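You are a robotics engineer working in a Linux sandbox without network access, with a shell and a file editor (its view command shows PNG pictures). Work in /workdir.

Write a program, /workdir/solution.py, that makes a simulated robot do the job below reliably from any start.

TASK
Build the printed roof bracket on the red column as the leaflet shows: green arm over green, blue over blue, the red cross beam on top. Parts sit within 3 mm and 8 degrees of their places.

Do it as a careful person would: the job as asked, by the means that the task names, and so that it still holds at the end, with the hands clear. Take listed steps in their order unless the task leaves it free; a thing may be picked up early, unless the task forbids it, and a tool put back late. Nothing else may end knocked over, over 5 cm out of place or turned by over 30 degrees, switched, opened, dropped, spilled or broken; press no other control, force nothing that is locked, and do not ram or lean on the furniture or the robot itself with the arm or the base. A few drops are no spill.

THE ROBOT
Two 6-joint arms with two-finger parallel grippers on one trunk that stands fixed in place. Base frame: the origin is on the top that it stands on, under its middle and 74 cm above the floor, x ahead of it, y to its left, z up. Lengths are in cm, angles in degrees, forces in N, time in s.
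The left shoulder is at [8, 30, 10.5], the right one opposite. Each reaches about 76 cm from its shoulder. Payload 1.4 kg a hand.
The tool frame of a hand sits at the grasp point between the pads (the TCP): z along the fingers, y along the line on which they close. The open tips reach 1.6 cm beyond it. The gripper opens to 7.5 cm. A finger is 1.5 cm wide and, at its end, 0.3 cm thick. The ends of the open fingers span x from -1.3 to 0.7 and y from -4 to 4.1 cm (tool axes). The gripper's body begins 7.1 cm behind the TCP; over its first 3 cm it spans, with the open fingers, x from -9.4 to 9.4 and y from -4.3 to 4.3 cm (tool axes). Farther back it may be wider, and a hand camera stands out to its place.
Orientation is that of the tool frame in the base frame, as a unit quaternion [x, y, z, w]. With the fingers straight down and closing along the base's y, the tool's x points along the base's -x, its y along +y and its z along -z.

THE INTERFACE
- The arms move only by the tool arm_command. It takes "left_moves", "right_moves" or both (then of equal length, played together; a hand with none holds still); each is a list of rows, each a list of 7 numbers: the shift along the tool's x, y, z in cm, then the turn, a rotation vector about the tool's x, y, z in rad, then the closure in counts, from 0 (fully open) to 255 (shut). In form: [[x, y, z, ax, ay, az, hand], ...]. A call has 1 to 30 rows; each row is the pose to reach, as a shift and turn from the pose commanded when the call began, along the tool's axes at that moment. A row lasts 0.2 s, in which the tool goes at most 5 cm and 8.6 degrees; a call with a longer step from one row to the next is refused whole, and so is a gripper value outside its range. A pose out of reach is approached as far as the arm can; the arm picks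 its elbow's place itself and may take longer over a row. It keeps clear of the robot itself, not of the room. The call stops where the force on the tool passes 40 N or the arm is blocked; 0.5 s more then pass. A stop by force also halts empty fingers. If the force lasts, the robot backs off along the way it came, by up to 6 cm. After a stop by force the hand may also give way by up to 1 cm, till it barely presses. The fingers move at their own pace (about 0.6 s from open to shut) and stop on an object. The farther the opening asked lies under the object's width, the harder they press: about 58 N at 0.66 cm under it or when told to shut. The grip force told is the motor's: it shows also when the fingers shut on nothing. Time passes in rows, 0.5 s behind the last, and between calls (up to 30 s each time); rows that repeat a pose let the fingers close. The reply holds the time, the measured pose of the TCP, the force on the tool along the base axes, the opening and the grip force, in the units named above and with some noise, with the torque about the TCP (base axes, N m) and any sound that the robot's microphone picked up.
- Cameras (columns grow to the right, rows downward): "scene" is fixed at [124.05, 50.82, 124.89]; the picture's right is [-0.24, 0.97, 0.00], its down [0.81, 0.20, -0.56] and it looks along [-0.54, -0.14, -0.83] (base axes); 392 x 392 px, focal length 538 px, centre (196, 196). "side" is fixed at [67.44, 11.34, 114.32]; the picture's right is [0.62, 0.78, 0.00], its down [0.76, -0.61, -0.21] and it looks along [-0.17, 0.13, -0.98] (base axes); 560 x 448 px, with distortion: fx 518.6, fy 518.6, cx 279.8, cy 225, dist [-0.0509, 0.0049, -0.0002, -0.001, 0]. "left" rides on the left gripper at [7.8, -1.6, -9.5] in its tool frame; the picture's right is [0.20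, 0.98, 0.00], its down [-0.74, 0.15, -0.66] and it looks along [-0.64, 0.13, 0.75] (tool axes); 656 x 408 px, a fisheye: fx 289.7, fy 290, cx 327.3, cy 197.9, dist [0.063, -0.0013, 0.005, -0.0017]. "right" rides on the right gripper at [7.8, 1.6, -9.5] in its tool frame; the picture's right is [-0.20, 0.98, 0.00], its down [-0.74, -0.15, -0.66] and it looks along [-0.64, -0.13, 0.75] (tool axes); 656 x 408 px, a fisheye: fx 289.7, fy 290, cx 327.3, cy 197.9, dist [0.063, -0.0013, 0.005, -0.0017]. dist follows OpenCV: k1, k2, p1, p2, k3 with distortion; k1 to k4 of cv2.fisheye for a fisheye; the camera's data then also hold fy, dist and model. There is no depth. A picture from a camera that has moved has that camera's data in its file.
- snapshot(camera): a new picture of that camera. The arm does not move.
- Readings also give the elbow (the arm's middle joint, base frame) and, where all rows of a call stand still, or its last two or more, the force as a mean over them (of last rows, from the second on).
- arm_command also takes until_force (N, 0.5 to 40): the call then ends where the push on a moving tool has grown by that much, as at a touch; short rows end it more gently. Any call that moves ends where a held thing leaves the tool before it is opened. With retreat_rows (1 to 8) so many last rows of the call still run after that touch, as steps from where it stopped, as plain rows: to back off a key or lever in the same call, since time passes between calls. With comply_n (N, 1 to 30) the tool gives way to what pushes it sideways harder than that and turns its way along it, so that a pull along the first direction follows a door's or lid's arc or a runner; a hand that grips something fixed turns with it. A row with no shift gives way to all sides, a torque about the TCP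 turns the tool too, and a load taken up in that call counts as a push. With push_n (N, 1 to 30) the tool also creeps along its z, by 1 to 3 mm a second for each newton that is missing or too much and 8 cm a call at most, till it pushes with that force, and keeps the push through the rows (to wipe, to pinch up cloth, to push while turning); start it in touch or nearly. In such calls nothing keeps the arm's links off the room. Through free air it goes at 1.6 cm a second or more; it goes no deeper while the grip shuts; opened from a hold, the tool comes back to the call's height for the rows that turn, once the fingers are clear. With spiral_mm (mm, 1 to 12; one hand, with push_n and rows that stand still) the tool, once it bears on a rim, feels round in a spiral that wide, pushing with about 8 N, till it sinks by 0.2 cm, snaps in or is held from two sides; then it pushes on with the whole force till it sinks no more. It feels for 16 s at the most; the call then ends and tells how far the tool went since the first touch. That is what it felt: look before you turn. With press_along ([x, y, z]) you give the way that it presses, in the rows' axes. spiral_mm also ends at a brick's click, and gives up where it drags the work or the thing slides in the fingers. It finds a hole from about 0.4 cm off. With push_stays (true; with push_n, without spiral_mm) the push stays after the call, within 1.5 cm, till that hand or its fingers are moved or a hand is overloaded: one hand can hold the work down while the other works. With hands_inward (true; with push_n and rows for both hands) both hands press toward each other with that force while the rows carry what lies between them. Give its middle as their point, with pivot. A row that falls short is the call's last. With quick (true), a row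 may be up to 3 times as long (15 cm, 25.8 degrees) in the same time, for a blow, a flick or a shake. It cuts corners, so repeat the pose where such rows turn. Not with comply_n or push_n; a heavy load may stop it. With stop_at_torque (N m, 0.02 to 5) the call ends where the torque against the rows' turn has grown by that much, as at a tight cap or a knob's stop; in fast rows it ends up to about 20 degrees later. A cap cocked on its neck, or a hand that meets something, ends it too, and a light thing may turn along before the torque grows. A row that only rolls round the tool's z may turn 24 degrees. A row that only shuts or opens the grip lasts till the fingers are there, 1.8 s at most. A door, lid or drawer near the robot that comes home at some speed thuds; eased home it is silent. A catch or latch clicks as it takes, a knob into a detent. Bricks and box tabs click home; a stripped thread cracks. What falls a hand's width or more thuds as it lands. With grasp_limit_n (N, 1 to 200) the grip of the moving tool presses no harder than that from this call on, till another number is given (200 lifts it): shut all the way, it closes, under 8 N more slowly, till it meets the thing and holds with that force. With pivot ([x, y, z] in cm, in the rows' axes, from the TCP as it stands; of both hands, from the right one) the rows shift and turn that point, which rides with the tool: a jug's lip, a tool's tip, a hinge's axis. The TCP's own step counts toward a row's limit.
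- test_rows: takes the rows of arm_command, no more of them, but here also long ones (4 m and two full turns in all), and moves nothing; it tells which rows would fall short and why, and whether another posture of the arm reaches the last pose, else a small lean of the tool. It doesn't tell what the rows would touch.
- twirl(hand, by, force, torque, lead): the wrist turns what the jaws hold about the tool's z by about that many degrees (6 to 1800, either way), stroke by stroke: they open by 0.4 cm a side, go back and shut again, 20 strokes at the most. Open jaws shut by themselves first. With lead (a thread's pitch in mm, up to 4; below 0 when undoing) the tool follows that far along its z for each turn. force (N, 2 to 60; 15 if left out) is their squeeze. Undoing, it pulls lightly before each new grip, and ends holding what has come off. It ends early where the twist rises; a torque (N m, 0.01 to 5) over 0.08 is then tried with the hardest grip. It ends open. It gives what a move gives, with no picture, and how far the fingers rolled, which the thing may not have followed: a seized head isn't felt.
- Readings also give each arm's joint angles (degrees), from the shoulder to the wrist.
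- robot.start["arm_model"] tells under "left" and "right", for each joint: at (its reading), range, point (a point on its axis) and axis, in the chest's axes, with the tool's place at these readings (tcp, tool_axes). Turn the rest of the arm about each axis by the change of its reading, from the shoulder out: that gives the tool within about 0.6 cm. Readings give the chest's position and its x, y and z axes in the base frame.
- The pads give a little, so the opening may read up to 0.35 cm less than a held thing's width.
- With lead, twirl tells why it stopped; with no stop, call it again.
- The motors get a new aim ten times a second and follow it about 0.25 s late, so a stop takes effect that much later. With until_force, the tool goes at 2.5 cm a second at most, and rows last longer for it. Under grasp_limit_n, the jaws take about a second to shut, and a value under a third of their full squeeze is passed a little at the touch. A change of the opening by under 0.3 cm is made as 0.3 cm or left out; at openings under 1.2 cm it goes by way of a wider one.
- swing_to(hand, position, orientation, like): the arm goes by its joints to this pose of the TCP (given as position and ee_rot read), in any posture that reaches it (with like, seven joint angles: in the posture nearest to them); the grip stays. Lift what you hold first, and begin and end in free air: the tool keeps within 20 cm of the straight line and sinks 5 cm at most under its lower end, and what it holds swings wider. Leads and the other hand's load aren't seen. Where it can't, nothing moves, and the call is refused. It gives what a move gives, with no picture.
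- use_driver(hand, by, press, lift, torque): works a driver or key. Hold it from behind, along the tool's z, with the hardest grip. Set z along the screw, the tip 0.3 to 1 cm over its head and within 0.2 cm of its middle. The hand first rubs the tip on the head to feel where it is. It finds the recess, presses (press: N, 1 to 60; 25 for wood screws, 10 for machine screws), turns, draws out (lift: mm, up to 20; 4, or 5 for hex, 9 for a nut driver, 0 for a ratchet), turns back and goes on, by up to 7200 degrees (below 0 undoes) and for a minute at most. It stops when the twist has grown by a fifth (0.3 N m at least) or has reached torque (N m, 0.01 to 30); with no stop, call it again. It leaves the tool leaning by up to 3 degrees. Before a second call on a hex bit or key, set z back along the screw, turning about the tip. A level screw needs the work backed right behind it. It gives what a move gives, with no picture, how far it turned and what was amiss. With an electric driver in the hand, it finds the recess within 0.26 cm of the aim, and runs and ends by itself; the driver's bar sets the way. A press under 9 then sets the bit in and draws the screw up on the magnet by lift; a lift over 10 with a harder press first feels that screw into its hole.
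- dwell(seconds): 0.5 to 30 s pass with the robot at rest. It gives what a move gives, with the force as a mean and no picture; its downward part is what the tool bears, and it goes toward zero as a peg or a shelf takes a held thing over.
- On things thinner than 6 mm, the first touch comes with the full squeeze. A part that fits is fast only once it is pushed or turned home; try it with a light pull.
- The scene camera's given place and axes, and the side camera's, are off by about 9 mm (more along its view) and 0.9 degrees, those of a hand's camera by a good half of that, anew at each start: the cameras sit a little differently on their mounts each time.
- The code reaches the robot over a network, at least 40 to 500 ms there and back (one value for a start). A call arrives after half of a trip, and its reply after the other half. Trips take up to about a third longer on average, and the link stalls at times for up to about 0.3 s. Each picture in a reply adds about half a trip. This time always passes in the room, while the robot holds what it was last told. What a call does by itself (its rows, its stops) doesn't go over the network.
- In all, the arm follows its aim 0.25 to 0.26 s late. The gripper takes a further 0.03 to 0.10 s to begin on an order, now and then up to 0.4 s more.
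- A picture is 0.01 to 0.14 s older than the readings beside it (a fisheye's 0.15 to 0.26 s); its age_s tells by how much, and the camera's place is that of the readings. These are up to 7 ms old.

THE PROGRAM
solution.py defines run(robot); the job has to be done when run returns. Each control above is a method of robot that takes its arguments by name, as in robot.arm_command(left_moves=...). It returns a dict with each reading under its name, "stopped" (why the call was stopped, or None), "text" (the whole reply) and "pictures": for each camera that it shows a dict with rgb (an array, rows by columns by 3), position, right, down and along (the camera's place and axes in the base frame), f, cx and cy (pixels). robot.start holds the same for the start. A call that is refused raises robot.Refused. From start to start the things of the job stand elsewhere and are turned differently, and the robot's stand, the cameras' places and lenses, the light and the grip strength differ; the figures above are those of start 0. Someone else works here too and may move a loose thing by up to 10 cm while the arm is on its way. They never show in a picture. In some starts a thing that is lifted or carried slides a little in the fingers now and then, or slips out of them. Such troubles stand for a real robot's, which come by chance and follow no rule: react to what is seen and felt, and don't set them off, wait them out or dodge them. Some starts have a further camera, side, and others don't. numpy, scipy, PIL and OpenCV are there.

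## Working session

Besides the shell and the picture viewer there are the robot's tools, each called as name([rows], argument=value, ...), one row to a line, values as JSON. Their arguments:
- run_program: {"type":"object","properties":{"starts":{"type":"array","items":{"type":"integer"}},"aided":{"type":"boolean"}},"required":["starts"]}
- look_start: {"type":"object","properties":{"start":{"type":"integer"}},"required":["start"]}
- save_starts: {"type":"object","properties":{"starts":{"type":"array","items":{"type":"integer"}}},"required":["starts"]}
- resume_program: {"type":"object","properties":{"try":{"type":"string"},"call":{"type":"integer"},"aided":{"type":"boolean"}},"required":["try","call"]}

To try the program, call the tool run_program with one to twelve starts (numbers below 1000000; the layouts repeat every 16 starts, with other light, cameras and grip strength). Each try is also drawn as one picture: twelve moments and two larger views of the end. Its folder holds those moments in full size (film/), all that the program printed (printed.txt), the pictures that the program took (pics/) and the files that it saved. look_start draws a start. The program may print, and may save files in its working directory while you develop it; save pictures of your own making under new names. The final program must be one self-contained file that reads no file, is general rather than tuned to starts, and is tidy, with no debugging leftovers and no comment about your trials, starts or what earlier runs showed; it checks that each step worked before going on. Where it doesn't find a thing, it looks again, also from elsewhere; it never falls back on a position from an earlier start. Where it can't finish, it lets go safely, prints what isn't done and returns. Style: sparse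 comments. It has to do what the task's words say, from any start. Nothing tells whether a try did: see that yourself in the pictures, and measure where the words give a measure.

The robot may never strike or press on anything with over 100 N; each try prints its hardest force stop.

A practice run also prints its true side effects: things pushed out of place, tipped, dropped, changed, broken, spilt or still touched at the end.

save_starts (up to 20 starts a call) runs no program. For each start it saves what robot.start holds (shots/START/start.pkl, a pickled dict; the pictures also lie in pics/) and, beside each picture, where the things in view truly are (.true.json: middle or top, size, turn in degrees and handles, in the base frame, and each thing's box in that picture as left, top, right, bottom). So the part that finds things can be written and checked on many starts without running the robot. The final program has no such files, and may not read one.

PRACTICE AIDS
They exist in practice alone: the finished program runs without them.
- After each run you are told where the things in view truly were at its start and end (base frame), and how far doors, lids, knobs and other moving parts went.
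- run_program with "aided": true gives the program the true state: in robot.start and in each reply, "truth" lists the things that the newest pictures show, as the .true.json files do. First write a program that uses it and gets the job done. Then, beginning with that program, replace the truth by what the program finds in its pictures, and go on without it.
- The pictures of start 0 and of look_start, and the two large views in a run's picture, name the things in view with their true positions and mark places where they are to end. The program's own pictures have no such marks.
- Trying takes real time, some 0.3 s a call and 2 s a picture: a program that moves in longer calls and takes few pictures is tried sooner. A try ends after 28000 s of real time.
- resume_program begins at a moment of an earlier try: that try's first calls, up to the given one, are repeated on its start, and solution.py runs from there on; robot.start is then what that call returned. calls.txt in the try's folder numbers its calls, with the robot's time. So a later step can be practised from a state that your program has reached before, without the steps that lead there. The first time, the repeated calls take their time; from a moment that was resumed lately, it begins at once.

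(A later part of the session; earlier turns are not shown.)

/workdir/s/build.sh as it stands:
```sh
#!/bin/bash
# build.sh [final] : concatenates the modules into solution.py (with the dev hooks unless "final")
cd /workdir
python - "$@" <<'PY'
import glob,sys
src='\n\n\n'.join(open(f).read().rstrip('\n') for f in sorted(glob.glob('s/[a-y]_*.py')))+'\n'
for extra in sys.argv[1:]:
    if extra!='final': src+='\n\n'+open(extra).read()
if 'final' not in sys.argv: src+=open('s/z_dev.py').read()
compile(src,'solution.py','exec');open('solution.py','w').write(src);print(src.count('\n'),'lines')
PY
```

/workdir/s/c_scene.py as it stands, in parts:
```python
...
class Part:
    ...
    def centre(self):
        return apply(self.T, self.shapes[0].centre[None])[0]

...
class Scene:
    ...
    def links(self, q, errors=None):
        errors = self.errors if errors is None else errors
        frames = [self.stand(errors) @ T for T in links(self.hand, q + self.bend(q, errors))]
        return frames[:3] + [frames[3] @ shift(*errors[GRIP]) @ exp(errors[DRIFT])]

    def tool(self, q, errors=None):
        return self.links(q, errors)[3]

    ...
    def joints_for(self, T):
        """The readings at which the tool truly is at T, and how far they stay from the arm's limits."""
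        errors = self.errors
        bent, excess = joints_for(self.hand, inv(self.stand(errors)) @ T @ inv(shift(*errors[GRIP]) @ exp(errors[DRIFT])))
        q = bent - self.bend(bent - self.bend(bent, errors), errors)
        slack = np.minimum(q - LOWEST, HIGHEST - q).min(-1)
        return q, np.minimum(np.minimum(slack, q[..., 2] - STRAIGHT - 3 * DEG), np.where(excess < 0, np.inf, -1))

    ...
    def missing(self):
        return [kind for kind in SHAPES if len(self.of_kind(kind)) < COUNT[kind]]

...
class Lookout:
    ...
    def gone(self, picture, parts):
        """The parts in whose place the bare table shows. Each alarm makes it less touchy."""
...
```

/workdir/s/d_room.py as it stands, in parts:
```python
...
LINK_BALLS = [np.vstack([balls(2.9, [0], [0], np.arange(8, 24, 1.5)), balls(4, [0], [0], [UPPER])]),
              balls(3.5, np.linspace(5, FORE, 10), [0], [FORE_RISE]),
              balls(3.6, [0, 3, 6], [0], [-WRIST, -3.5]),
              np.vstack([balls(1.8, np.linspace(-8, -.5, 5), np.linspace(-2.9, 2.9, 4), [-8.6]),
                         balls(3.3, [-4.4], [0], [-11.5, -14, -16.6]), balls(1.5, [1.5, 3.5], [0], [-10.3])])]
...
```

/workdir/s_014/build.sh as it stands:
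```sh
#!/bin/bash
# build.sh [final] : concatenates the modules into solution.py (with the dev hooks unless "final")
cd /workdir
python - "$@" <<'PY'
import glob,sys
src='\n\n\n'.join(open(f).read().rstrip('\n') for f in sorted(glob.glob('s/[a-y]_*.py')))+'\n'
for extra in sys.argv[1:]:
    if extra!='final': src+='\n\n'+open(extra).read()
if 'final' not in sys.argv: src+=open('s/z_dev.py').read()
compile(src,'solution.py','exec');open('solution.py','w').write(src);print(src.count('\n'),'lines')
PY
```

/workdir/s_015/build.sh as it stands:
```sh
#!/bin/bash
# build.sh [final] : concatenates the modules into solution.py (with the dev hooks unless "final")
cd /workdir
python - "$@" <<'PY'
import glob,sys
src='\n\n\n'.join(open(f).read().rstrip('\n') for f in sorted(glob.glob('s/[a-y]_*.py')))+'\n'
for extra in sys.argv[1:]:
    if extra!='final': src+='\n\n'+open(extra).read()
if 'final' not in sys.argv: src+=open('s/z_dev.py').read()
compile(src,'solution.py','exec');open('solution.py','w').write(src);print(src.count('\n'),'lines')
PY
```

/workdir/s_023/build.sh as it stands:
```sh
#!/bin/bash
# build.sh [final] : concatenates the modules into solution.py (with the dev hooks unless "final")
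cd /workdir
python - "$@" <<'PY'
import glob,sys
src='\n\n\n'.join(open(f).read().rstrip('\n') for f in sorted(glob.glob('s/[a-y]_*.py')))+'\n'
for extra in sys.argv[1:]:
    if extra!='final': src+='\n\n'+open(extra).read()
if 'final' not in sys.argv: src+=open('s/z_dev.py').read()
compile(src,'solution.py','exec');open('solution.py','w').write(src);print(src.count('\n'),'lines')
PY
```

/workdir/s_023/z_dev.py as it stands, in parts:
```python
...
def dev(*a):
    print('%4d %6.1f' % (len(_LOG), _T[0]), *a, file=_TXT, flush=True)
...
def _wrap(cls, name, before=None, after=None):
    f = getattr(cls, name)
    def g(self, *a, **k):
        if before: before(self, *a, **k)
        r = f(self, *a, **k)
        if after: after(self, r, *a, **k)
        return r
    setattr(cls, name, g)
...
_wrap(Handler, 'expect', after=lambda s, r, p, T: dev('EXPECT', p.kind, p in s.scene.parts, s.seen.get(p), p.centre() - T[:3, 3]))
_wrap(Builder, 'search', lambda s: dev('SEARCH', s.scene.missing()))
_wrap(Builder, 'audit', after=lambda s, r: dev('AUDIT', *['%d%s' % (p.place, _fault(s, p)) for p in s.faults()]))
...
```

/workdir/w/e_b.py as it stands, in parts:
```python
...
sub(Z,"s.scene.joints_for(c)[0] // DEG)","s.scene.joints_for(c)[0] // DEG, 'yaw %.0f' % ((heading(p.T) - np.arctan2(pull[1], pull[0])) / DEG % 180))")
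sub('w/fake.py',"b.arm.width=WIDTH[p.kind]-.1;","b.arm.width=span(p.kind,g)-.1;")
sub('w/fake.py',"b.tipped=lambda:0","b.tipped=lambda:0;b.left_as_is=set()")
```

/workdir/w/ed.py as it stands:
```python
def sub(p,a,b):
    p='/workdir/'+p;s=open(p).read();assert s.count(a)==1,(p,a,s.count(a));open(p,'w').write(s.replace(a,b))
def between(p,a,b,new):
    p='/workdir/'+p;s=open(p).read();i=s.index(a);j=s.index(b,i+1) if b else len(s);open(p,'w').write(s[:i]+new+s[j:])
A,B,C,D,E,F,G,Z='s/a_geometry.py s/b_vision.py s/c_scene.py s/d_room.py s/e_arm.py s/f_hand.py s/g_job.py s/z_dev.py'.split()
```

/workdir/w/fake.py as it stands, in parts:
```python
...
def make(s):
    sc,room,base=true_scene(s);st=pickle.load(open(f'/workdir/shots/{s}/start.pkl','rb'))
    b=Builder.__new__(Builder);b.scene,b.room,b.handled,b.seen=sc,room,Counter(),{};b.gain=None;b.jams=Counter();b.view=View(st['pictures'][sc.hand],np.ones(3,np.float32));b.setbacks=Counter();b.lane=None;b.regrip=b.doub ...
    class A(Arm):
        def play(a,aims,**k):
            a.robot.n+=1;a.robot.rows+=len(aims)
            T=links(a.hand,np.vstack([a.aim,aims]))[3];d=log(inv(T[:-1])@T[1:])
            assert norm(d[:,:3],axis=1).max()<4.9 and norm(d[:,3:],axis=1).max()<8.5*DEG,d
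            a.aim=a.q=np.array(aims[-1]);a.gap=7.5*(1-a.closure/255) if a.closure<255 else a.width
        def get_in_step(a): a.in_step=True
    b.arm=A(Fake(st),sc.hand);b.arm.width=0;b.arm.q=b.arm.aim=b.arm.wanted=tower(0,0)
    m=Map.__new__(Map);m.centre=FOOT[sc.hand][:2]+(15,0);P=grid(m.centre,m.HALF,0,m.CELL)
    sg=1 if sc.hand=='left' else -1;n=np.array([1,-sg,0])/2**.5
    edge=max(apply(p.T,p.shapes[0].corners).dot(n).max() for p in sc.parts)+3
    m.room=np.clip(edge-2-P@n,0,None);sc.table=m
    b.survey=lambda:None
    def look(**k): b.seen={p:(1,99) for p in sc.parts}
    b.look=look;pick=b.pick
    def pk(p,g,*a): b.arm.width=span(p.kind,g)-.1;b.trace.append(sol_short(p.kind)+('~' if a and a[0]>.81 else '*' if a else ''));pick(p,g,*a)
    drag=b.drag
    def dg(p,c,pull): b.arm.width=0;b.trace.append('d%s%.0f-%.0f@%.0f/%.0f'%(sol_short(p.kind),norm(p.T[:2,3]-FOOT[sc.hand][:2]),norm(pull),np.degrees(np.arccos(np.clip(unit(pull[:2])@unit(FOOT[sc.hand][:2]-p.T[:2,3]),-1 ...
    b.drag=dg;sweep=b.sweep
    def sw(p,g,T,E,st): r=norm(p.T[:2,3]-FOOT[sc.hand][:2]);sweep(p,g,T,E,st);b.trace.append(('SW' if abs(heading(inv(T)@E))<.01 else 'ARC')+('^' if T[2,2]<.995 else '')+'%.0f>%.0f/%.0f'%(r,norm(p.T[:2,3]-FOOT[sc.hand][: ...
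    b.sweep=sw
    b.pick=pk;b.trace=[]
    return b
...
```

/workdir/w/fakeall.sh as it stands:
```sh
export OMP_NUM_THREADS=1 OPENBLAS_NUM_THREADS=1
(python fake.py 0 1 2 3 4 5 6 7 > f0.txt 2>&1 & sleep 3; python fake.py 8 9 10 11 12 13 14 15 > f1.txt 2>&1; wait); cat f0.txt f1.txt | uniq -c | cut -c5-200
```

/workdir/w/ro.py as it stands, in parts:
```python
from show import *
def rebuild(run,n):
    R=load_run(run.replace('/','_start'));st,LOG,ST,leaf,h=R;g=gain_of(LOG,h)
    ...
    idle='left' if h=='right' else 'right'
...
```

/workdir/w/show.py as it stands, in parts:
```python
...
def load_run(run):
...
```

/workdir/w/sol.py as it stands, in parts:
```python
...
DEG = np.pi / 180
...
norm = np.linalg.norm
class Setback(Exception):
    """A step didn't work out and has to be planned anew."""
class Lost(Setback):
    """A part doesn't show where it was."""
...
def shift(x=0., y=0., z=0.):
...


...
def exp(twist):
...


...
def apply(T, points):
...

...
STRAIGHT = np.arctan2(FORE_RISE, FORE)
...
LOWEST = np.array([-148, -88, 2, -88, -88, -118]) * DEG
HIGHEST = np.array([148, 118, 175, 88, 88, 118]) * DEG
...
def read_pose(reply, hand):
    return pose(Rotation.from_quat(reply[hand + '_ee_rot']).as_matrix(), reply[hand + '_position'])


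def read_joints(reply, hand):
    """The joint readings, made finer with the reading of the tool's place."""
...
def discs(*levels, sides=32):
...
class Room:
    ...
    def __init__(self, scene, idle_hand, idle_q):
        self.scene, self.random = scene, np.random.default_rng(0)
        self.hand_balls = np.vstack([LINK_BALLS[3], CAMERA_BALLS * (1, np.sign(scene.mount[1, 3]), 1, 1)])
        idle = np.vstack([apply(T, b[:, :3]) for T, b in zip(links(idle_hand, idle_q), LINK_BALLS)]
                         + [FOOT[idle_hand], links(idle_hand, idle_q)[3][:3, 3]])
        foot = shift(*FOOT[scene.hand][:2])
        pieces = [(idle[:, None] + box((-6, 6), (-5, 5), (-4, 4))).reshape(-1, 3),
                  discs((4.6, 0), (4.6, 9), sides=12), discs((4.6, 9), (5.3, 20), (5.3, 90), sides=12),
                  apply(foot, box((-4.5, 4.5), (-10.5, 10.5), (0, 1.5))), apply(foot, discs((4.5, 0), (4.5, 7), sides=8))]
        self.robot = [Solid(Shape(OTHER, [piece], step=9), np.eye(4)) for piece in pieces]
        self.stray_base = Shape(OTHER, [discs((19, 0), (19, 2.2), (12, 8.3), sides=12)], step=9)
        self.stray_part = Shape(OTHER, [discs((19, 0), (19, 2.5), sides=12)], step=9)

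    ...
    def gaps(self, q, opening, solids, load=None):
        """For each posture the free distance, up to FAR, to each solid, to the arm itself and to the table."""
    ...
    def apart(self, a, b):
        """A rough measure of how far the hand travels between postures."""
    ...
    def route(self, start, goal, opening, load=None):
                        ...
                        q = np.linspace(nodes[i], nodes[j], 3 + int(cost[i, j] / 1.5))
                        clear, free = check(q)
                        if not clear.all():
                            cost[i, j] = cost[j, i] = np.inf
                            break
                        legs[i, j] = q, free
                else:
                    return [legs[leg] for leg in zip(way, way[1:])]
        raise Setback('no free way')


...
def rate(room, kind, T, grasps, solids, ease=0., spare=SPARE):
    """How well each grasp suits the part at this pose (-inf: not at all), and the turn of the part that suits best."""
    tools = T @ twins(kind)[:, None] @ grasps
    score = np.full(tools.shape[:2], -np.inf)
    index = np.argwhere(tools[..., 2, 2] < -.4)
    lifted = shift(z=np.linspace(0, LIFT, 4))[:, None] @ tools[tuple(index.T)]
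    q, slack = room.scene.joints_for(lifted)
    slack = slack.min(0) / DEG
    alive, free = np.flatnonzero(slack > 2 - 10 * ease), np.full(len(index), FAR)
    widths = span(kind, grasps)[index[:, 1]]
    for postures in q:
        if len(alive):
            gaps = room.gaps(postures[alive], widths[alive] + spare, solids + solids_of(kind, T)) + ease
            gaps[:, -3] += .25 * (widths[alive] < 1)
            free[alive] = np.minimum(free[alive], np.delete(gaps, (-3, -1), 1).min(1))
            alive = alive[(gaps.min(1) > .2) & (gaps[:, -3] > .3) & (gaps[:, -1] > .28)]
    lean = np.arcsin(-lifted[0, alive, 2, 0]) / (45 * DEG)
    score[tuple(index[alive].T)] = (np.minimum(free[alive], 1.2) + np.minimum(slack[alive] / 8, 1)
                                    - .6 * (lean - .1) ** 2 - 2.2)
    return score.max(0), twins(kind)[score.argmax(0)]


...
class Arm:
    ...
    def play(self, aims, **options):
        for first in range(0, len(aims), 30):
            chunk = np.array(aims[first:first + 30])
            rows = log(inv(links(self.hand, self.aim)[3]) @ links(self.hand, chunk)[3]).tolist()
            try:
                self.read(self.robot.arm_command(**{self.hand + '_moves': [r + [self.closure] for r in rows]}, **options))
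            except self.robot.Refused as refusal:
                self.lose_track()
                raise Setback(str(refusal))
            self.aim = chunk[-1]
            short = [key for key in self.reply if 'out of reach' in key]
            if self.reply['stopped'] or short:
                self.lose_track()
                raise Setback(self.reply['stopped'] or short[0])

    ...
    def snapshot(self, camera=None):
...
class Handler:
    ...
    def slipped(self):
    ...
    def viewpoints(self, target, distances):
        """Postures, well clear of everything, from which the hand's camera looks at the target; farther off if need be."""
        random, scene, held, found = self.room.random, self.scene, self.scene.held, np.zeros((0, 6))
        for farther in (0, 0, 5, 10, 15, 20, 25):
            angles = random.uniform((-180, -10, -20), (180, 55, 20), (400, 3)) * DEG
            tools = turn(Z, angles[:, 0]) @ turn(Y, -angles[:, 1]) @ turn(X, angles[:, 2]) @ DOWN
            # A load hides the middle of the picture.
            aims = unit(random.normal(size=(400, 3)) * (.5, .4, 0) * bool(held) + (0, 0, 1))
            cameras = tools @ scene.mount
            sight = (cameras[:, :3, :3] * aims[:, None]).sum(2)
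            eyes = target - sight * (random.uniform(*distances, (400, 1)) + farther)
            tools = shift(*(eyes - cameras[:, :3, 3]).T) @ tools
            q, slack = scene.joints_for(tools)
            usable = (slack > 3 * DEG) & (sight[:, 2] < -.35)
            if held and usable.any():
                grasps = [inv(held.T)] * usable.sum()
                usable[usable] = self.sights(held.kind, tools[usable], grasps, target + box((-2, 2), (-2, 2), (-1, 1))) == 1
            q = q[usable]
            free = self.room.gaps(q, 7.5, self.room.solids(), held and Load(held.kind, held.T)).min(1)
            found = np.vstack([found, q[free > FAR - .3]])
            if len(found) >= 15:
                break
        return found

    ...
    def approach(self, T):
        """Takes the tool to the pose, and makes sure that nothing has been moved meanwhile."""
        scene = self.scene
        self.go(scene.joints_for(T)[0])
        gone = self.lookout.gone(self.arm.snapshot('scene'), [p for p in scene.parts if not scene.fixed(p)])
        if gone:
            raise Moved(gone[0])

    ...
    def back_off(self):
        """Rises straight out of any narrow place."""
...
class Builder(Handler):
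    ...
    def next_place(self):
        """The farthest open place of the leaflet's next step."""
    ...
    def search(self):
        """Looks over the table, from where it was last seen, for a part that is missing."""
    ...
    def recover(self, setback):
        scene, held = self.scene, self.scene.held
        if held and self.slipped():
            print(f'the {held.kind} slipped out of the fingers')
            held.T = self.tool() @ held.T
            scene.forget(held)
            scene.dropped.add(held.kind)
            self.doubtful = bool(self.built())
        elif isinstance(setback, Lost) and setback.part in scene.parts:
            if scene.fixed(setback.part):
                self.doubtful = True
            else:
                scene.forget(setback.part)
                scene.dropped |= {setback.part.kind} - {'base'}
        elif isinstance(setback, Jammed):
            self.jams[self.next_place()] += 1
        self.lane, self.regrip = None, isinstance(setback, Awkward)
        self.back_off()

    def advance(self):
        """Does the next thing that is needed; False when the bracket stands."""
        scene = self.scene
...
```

```bash
cd /workdir/w && python - <<'E'
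from ed import *
sub(F,"raise Moved(gone[0])","raise Lost(gone[0])")
sub(G,'''        elif isinstance(setback, Jammed):
            self.jams[self.next_place()] += 1
        self.lane, self.regrip = None, isinstance(setback, Awkward)
        self.back_off()
''','''        elif isinstance(setback, Jammed):
            self.jams[self.next_place()] += 1
            self.regrip = self.jams[self.next_place()] % 2 == 0
        self.back_off()
        if isinstance(setback, Lost) and scene.missing():
            self.search()
''')
sub(G,'''        scene, held = self.scene, self.scene.held
        if held and self.slipped():
            print''','''        scene, held = self.scene, self.scene.held
        self.lane, self.regrip = None, isinstance(setback, Awkward)
        if held and self.slipped():
            print''')
sub(Z,"_wrap(Builder, 'search'","_wrap(Lookout, 'gone', after=lambda s, r, *a: r and dev('GONE', *[(p.kind, p.centre()) for p in r]))\n_wrap(Builder, 'search'")
sub('w/fake.py',"b.site=None","b.site=None;b.lookout=namedtuple('L','gone')(lambda *a:[])")
sub('w/fake.py',"        def get_in_step","        def snapshot(a,*k): pass\n        def get_in_step")
E
cat > u11.py <<'E'
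from ro import *
R=load_run(sys.argv[1].replace('/','_start'));st,LOG,ST,leaf,h=R
for n,(name,kw,r) in enumerate(LOG):
    if isinstance(r,dict) and any('out of reach' in k for k in r):
        p=[l[2] for l in LOG[:n] if isinstance(l[2],dict) and h+'_position' in l[2]][-1]
        print(n+1,name,[ (k,r[k]) for k in r if 'out of reach' in k]);print([l for l in r['text'].split('\n') if 'reach' in l])
        rows=np.array(kw[h+'_moves']);T=read_pose(p,h)@exp(rows[:,:6]);q,ex=joints_for(h,T)
        print(np.c_[q/DEG,ex][::3].round(0));print('from',read_joints(p,h)/DEG,'to',read_joints(r,h)/DEG)
print(LOWEST/DEG,HIGHEST/DEG,STRAIGHT/DEG)
E
python u11.py 023/40
```

```text
191 arm_command [('left hand out of reach, approached as far as the arm can', "row 18 (row 18: the arm would meet the robot's body; short by 0.7 cm and 2.0 degrees)")]
["left hand out of reach, approached as far as the arm can: row 18 (row 18: the arm would meet the robot's body; short by 0.7 cm and 2.0 degrees)"]
[[-119.  -19.   41.   84.    3.  -40.   -1.]
 [-126.  -20.   37.   84.   -7.  -34.   -1.]
 [-128.  -18.   38.   84.   -7.  -27.   -1.]
 [-127.  -12.   43.   84.   -4.  -12.   -2.]
 [-127.   -6.   47.   83.   -2.    2.   -2.]
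 [-126.   -2.   50.   83.   -0.   12.   -3.]
 [-125.    2.   53.   83.    1.   22.   -3.]
 [-125.    7.   56.   83.    3.   32.   -3.]
 [-124.   11.   59.   82.    4.   41.   -4.]
 [-124.   17.   63.   80.    9.   46.   -5.]]
from [-116.89  -17.9    41.92   84.33    6.51  -42.6 ] to [-126.41    0.6    50.32   83.63    0.09   17.  ]
193 arm_command [('left hand out of reach, approached as far as the arm can', "row 1 (row 1: the arm would meet the robot's body; short by 0.4 cm and 1.0 degrees)")]
["left hand out of reach, approached as far as the arm can: row 1 (row 1: the arm would meet the robot's body; short by 0.4 cm and 1.0 degrees)"]
[[-126.    0.   50.   83.   -0.   16.   -3.]
 [-126.   -2.   47.   76.   -1.    9.   -2.]
 [-126.   -4.   45.   69.   -2.    3.   -2.]
 [-126.   -7.   42.   62.   -3.   -4.   -2.]
 [-126.   -9.   39.   55.   -4.  -11.   -1.]
 [-126.  -11.   37.   49.   -5.  -18.   -1.]
 [-126.  -12.   34.   54.   -1.  -31.   -1.]
 [-127.  -12.   30.   61.    4.  -46.   -1.]
 [-128.  -13.   26.   67.    9.  -62.   -0.]
 [-126.  -13.   27.   67.   14.  -59.   -0.]]
from [-126.41    0.73   50.13   83.81   -0.     17.  ] to [-126.63    0.82   49.8    83.69    0.19   16.8 ]
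[-148.  -88.    2.  -88.  -88. -118.] [148. 118. 175.  88.  88. 118.] 13.766819199507669
```

```bash
cd /workdir/runs && for r in 017_start26 017_start19; do grep -n -B6 "out of reach" $r/dev.txt | grep -v "glide\|home" | cut -c1-170 | head -24; grep -c reach $r/calls.txt; done; sed -n 40,42p 017_start26/calls.txt | cut -c1-250; grep -l "out of reach" */dev.txt
```

```text
377- 473  683.5   look n=15 
378- 473  683.5 PLACED 10 block [-0.1 2.1 -1.1 -0.0 0.2 1.2] goal [-0.0 1.6 -1.0 -0.0 0.0 0.8] (0.9411764705882353, 51)
379- 473  683.5 PICK 0.8 block [ 16.05 -33.06  -0.  ] grasp [ 0.4 -0.   2.1] lean -0 [ -3. -26. 149.  59.  -2.  38.]
380- 474  689.2     travel 2 free 1.1 [-0.81 -0.1  -0.33 -0.02  0.27  0.81]
381- 476  690.0   look n=15 
382: 477  691.5 SETBACK right hand out of reach, approached as far as the arm can
383- 478  693.6 PICK 0.8 block [ 16.05 -33.06   0.  ] grasp [ 0.4 -0.   2.1] lean -0 [ -3. -26. 149.  60.  -2.  39.]
384- 480  696.6     travel 1 free 1.2 [-0.71 -0.19 -0.29  0.18  0.23  0.72]
385- 482  697.4   look n=15 
386: 483  698.9 SETBACK right hand out of reach, approached as far as the arm can
387- 484  700.9 PICK 0.8 block [ 16.05 -33.06   0.  ] grasp [ 0.4 -0.   2.1] lean -0 [ -3. -26. 149.  60.  -2.  39.]
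388- 486  703.8     travel 1 free 1.2 [-0.88  0.06 -0.36  0.32  0.21  0.66]
389- 488  704.6   look n=15 
390: 489  706.3 SETBACK right hand out of reach, approached as far as the arm can
391- 490  708.5 PICK 0.8 block [ 16.05 -33.06   0.  ] grasp [ 0.4  -0.    2.35] lean -0 [ -3. -27. 149.  60.  -2.  39.]
392- 492  711.4     travel 1 free 1.4 [-0.46  0.11 -0.37  0.05  0.2   0.38]
393- 494  712.2   look n=15 
394: 495  713.9 SETBACK right hand out of reach, approached as far as the arm can
395- 496  716.1 PICK 0.8 block [ 16.05 -33.06   0.  ] grasp [ 0.4  -0.    2.35] lean -0 [ -3. -27. 149.  60.  -2.  39.]
396- 498  719.0     travel 1 free 1.4 [-0.49 -0.1  -0.11  0.03  0.23  0.43]
397- 500  719.8   look n=15 
398: 501  721.5 SETBACK right hand out of reach, approached as far as the arm can
399- 502  723.7 PICK 0.8 block [ 16.05 -33.06   0.  ] grasp [ 0.4 -0.   2.1] lean -0 [ -3. -26. 149.  60.  -2.  39.]
400- 504  726.6     travel 1 free 1.2 [-0.19 -0.12 -0.07  0.17  0.26  0.03]
0
105- 115  219.4   look n=15 
106- 115  219.4 PICK cap [ -0.99 -12.56  -0.01] grasp [0.  1.2 2.8] lean 0 [121.  -5. 131.  50.   1.  34.]
107: 117  237.2 SETBACK right hand out of reach, approached as far as the arm can
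0
40 73.0 s arm_command
41 74.0 s arm_command
42 75.0 s arm_command
013_start6/dev.txt
014_start3/dev.txt
014_start5/dev.txt
015_start3/dev.txt
015_start5/dev.txt
017_start19/dev.txt
017_start26/dev.txt
023_start40/dev.txt
```

```bash
cd /workdir/runs && for r in 017_start26 017_start19 013_start6 014_start3 014_start5 015_start3 015_start5; do echo $r; grep "PICK\|PUT\|out of reach\|SEARCH\|DRAG" $r/dev.txt | grep -B1 -A1 "out of reach" | cut -c1-140 | sed 's/  */ /g;s/, approached.*//' | tail -5; done; cd ../w; python - <<'E'
from fake import *
b=make(10);q=np.array([[-3,-26,149.5,59.5,-2,38.5]])*DEG
T=b.scene.tool(q[0]);print(T[:3,3]);qs=b.scene.joints_for(shift(z=np.arange(0,6,1.))@T)[0];print(qs/DEG);print(b.room.gaps(qs,4.8,b.room.robot))
E
```

```text
017_start26
 496 716.1 PICK 0.8 block [ 16.05 -33.06 0. ] grasp [ 0.4 -0. 2.35] lean -0 [ -3. -27. 149. 60. -2. 39.]
 501 721.5 SETBACK right hand out of reach
 502 723.7 PICK 0.8 block [ 16.05 -33.06 0. ] grasp [ 0.4 -0. 2.1] lean -0 [ -3. -26. 149. 60. -2. 39.]
 507 728.9 SETBACK right hand out of reach
 508 730.9 PICK 0.8 block [ 16.05 -33.06 0. ] grasp [-0. -0.1 2.2] lean -22 [-36. 1. 138. 65. 4. -18.]
017_start19
 115 219.4 PICK cap [ -0.99 -12.56 -0.01] grasp [0. 1.2 2.8] lean 0 [121. -5. 131. 50. 1. 34.]
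 117 237.2 SETBACK right hand out of reach
 117 237.2 PICK cap [ -0.99 -12.56 -0.01] grasp [0. 1.2 2.8] lean 0 [121. -5. 131. 50. 1. 34.]
013_start6
 145 265.9 PICK 0.8 block [61.02 34.17 -0. ] grasp [0. 0.64 2.14] lean 23 [ 4. 58. 40. 56. -1. -3.]
 155 284.6 SETBACK out of reach
 156 287.1 PUT [55.71 49.64 0. ]
014_start3
 111 242.0 PICK cap [ -0.96 -12.52 -0.01] grasp [0. 1.2 2.8] lean 0 [121. -5. 131. 50. 1. 34.]
 113 259.8 SETBACK right hand out of reach
 113 259.8 PICK cap [ -0.96 -12.52 -0.01] grasp [0. 1.29 2.45] lean -7 [124. 2. 127. 54. -3. 31.]
 115 265.4 SETBACK right hand out of reach
 115 265.4 PICK cap [ -0.96 -12.52 -0.01] grasp [-2.17 0. 2.27] lean 15 [115. -22. 144. 44. -10. -49.]
014_start5
 621 1521.4 DRAG block [65.83 39. 1.5 ] r 60.5 [-9.91 -1.32 0. ] [ -1. 62. 41. 42. 20. -64.]
 626 1539.1 SETBACK out of reach
 626 1539.1 DRAG block [65.88 39.28 1.49] r 60.6 [-9.91 -1.36 0. ] [12. 51. 61. 28. -2. 86.]
015_start3
 141 293.2 PICK cap [ -0.95 -12.52 0. ] grasp [-2.17 0. 2.67] lean 15 [114. -23. 144. 45. -10. -48.]
--
 531 1003.8 PUT [ 31.95 -34.73 16.28] tilt 0
 552 1038.8 SETBACK right hand out of reach
 560 1054.9 PICK cross beam [ 32.15 -34.56 16.83] grasp [-0. -2.36 1.74] lean 20 [-12. -3. 93. 70. -11. -35.]
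015_start5
 466 1126.5 SEARCH ['block']
 515 1266.4 SETBACK left hand out of reach
 515 1266.4 SEARCH ['block']
[ 15.29 -33.81   2.  ]
[[ -3.   -26.   149.5   59.5   -2.    38.5 ]
 [ -3.   -26.96 147.6   62.36  -2.    38.5 ]
 [ -3.   -27.75 145.63  65.12  -2.    38.5 ]
 [ -3.   -28.39 143.62  67.77  -2.    38.5 ]
 [ -3.   -28.88 141.55  70.33  -2.    38.5 ]
 [ -3.   -29.24 139.43  72.8   -2.    38.5 ]]
[[ 3.    3.    3.    2.8   1.74  0.22  0.33]
 [ 3.    3.    3.    2.8   2.06  0.01  1.33]
 [ 3.    3.    3.    2.99  2.5  -0.23  2.33]
 [ 3.    3.    3.    3.    2.73 -0.3   3.  ]
 [ 3.    3.    3.    3.    2.94 -0.2   3.  ]
 [ 3.    3.    3.    3.    3.    0.07  3.  ]]
```

```bash
cd /workdir && grep -n "beside = " s_014/d_room.py s_017/d_room.py s/d_room.py; cd w; python - <<'E'
from fake import *
from ro import rebuild
R,sc,room,q,gap=rebuild('023/40',190)
qs=np.array([[-126.4,.6,50.3,83.6,0,17],[-125,2,53,83,1,22],[-126,-2,47,76,-1,9]])*DEG
print(room.gaps(qs,7.5,room.robot));sc.errors[:]=0;print(room.gaps(qs,7.5,room.robot), links('left',qs)[3][:,:3,3])
for k,(F,B) in enumerate(zip(links('left',qs[1]),LINK_BALLS[:3]+[room.hand_balls])):
    P=apply(F,B[:,:3]);d=norm(P[:,:2],axis=1)-B[:,3];i=d.argmin();print(k,d[i],B[i],P[i])
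b=make(3);qs=np.array([[121,-5,131,50,1,34],[124,2,127,54,-3,31],[115,-22,144,44,-10,-49]])*DEG;print(b.room.gaps(qs,7,b.room.robot))
E
```

```text
s_014/d_room.py:81:                beside = norm(local - np.clip(local, 0, (0, 0, UPPER)), axis=2) - r - 4.5
s_017/d_room.py:85:                beside = norm(local - np.clip(local, 0, (0, 0, UPPER)), axis=2) - r - 4.5
s/d_room.py:85:                beside = norm(local - np.clip(local, 0, (0, 0, UPPER)), axis=2) - r - 4.5
[[3.   3.   2.1  3.   3.   3.   3.  ]
 [3.   3.   1.4  3.   3.   3.   3.  ]
 [3.   3.   1.92 3.   3.   3.   3.  ]]
[[3.   3.   1.55 3.   3.   3.   3.  ]
 [3.   3.   0.88 3.   3.   3.   3.  ]
 [3.   3.   1.43 3.   3.   3.   3.  ]] [[-13.84   5.25  37.16]
 [-13.82   4.07  35.25]
 [-13.9    4.28  42.36]]
0 23.943514387362214 [ 0.   0.  26.4  4. ] [ 4.32 27.61 36.89]
1 11.428175227465227 [24.5  0.   6.   3.5] [-5.21 13.99 55.85]
2 8.728322629945795 [ 6.   0.  -7.4  3.6] [-10.61   6.28  54.37]
3 7.030170300501584 [-8.   2.9 -8.6  1.8] [-8.64  1.8  45.95]
[[3.   0.32 0.32 3.   3.   3.   1.26]
 [3.   0.55 0.6  3.   3.   3.   0.75]
 [3.   0.45 0.33 3.   3.   3.   0.84]]
```

```bash
cd /workdir/w && python - <<'E'
from ed import *
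sub(D,"self.scene, self.random = scene, np.random.default_rng(0)","self.scene, self.random, self.failures = scene, np.random.default_rng(0), []")
sub(D,'''        raise Setback('no free way')''','''        self.failures.append(goal)
        raise Setback('no free way')''')
sub(D,'''    score[tuple(index[alive].T)] = (np.minimum(free[alive], 1.2) + np.minimum(slack[alive] / 8, 1)
                                    - .6 * (lean - .1) ** 2 - 2.2)''','''    failed = sum(np.exp(-room.apart(q[:, alive], posture).min(0) / 4) for posture in room.failures[-6:])
    score[tuple(index[alive].T)] = (np.minimum(free[alive], 1.2) + np.minimum(slack[alive] / 8, 1)
                                    - .6 * (lean - .1) ** 2 - .7 * failed - 2.2)''')
sub(G,'''            self.regrip = self.jams[self.next_place()] % 2 == 0
''','''            self.regrip = self.jams[self.next_place()] % 2 == 0
        else:
            self.room.failures.append(self.arm.q)
''')
sub(D,"discs((4.6, 9), (5.3, 20), (5.3, 90), sides=12)","discs((4.6, 9), (5.3, 20), (6.3, 40), (6.3, 90), sides=12)")
sub(F,"usable = (slack > 3 * DEG) & (sight[:, 2] < -.35)","usable = (slack > 3 * DEG) & (sight[:, 2] < -.35) & (tools[:, 0, 3] > min(0, target[0] - 10))")
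E
../s/build.sh; timeout 570 bash fakeall.sh
```

```text
2534 lines
  1 0 B* B* CB SW^65>59/12 SW59>52/8 B* CB SW^69>57/12 B* C SG SB B B B B LG LB B B B B CB calls 348 rows 2518 t56
  1 1 B* B* B* B* CB ARC69>57/12 B* C SG SB B B B B LG LB B B B B CB calls 335 rows 2360 t46
  1 2 B* B* CB ARC68>57/12 B* CB ARC73>66/12 SW^66>57/9 B* CB ARC76>70/12 ARC70>62/12 ARC62>57/6 C SG SB B B B B LG LB B B B B CB calls 382 rows 2798 t78
  1 3 B* B* B* B* C SG SB B B B B LG LB B B B B CB calls 298 rows 2013 t29
  1 4 B* B* CB ARC51>47/6 B* CB SW^70>58/12 B* CB SW73>65/9 SW^65>57/11 C SG SB B B B B LG LB B B B B CB calls 370 rows 2731 t76
  1 5 B* B* CB ARC66>55/12 B* CB SW70>60/12 SW^60>56/4 B* CB ARC76>70/12 SW70>60/12 B* C SG SB B B B B LG LB B B B B CB calls 391 rows 2866 t78
  1 6 B B* B* B* B* CB SW65>56/11 C SG SB B B B B LG LB B B B* B* B B CB calls 369 rows 2530 t39
  1 7 B* CB* CB ARC69>64/12 CB ARC64>57/7 CB SW^57>55/4 B* C SG SB B B B B LG LB B B B B CB calls 347 rows 2580 t74
  1 8 B* B* CB* CB SW^69>60/11 SW^60>55/6 B* C SG SB B B B B LG LB B B B B CB calls 326 rows 2352 t62
  1 9 B* CB* B* CB ARC75>69/12 ARC69>61/11 SW^61>52/10 B* C SG SB B B B B LG LB B B B B CB calls 333 rows 2431 t51
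  1 10 B* C SG SB B B B B LG LB B B B B* B CB calls 268 rows 1757 t17
  1 11 B* C SG SB B B B B LG LB B B B B CB calls 253 rows 1720 t24
  1 12 B* CB ARC67>56/12 B* C SG SB B B B B LG LB B B B B CB calls 290 rows 2017 t32
  1 13 B* CB SW66>66/5 ARC66>56/11 C SG SB B B B B LG LB B B B B CB calls 281 rows 1964 t49
  1 14 B* B* B* CB ARC74>67/12 SW^67>56/12 B* C SG SB B B B B LG LB B B B B CB calls 326 rows 2374 t50
  1 15 B* CB SW61>57/5 LB SW^57>53/5 SW^53>52/2 B* CB SW^65>54/12 B* C SG SB B B B B LG LB B B B B CB calls 354 rows 2586 t83
```

```bash
cd /workdir
rm -rf s_024; cp -r s s_024; df -h /workdir | tail -1
```

```text
/dev/vda        252G  3.1G   79G   4% /
```

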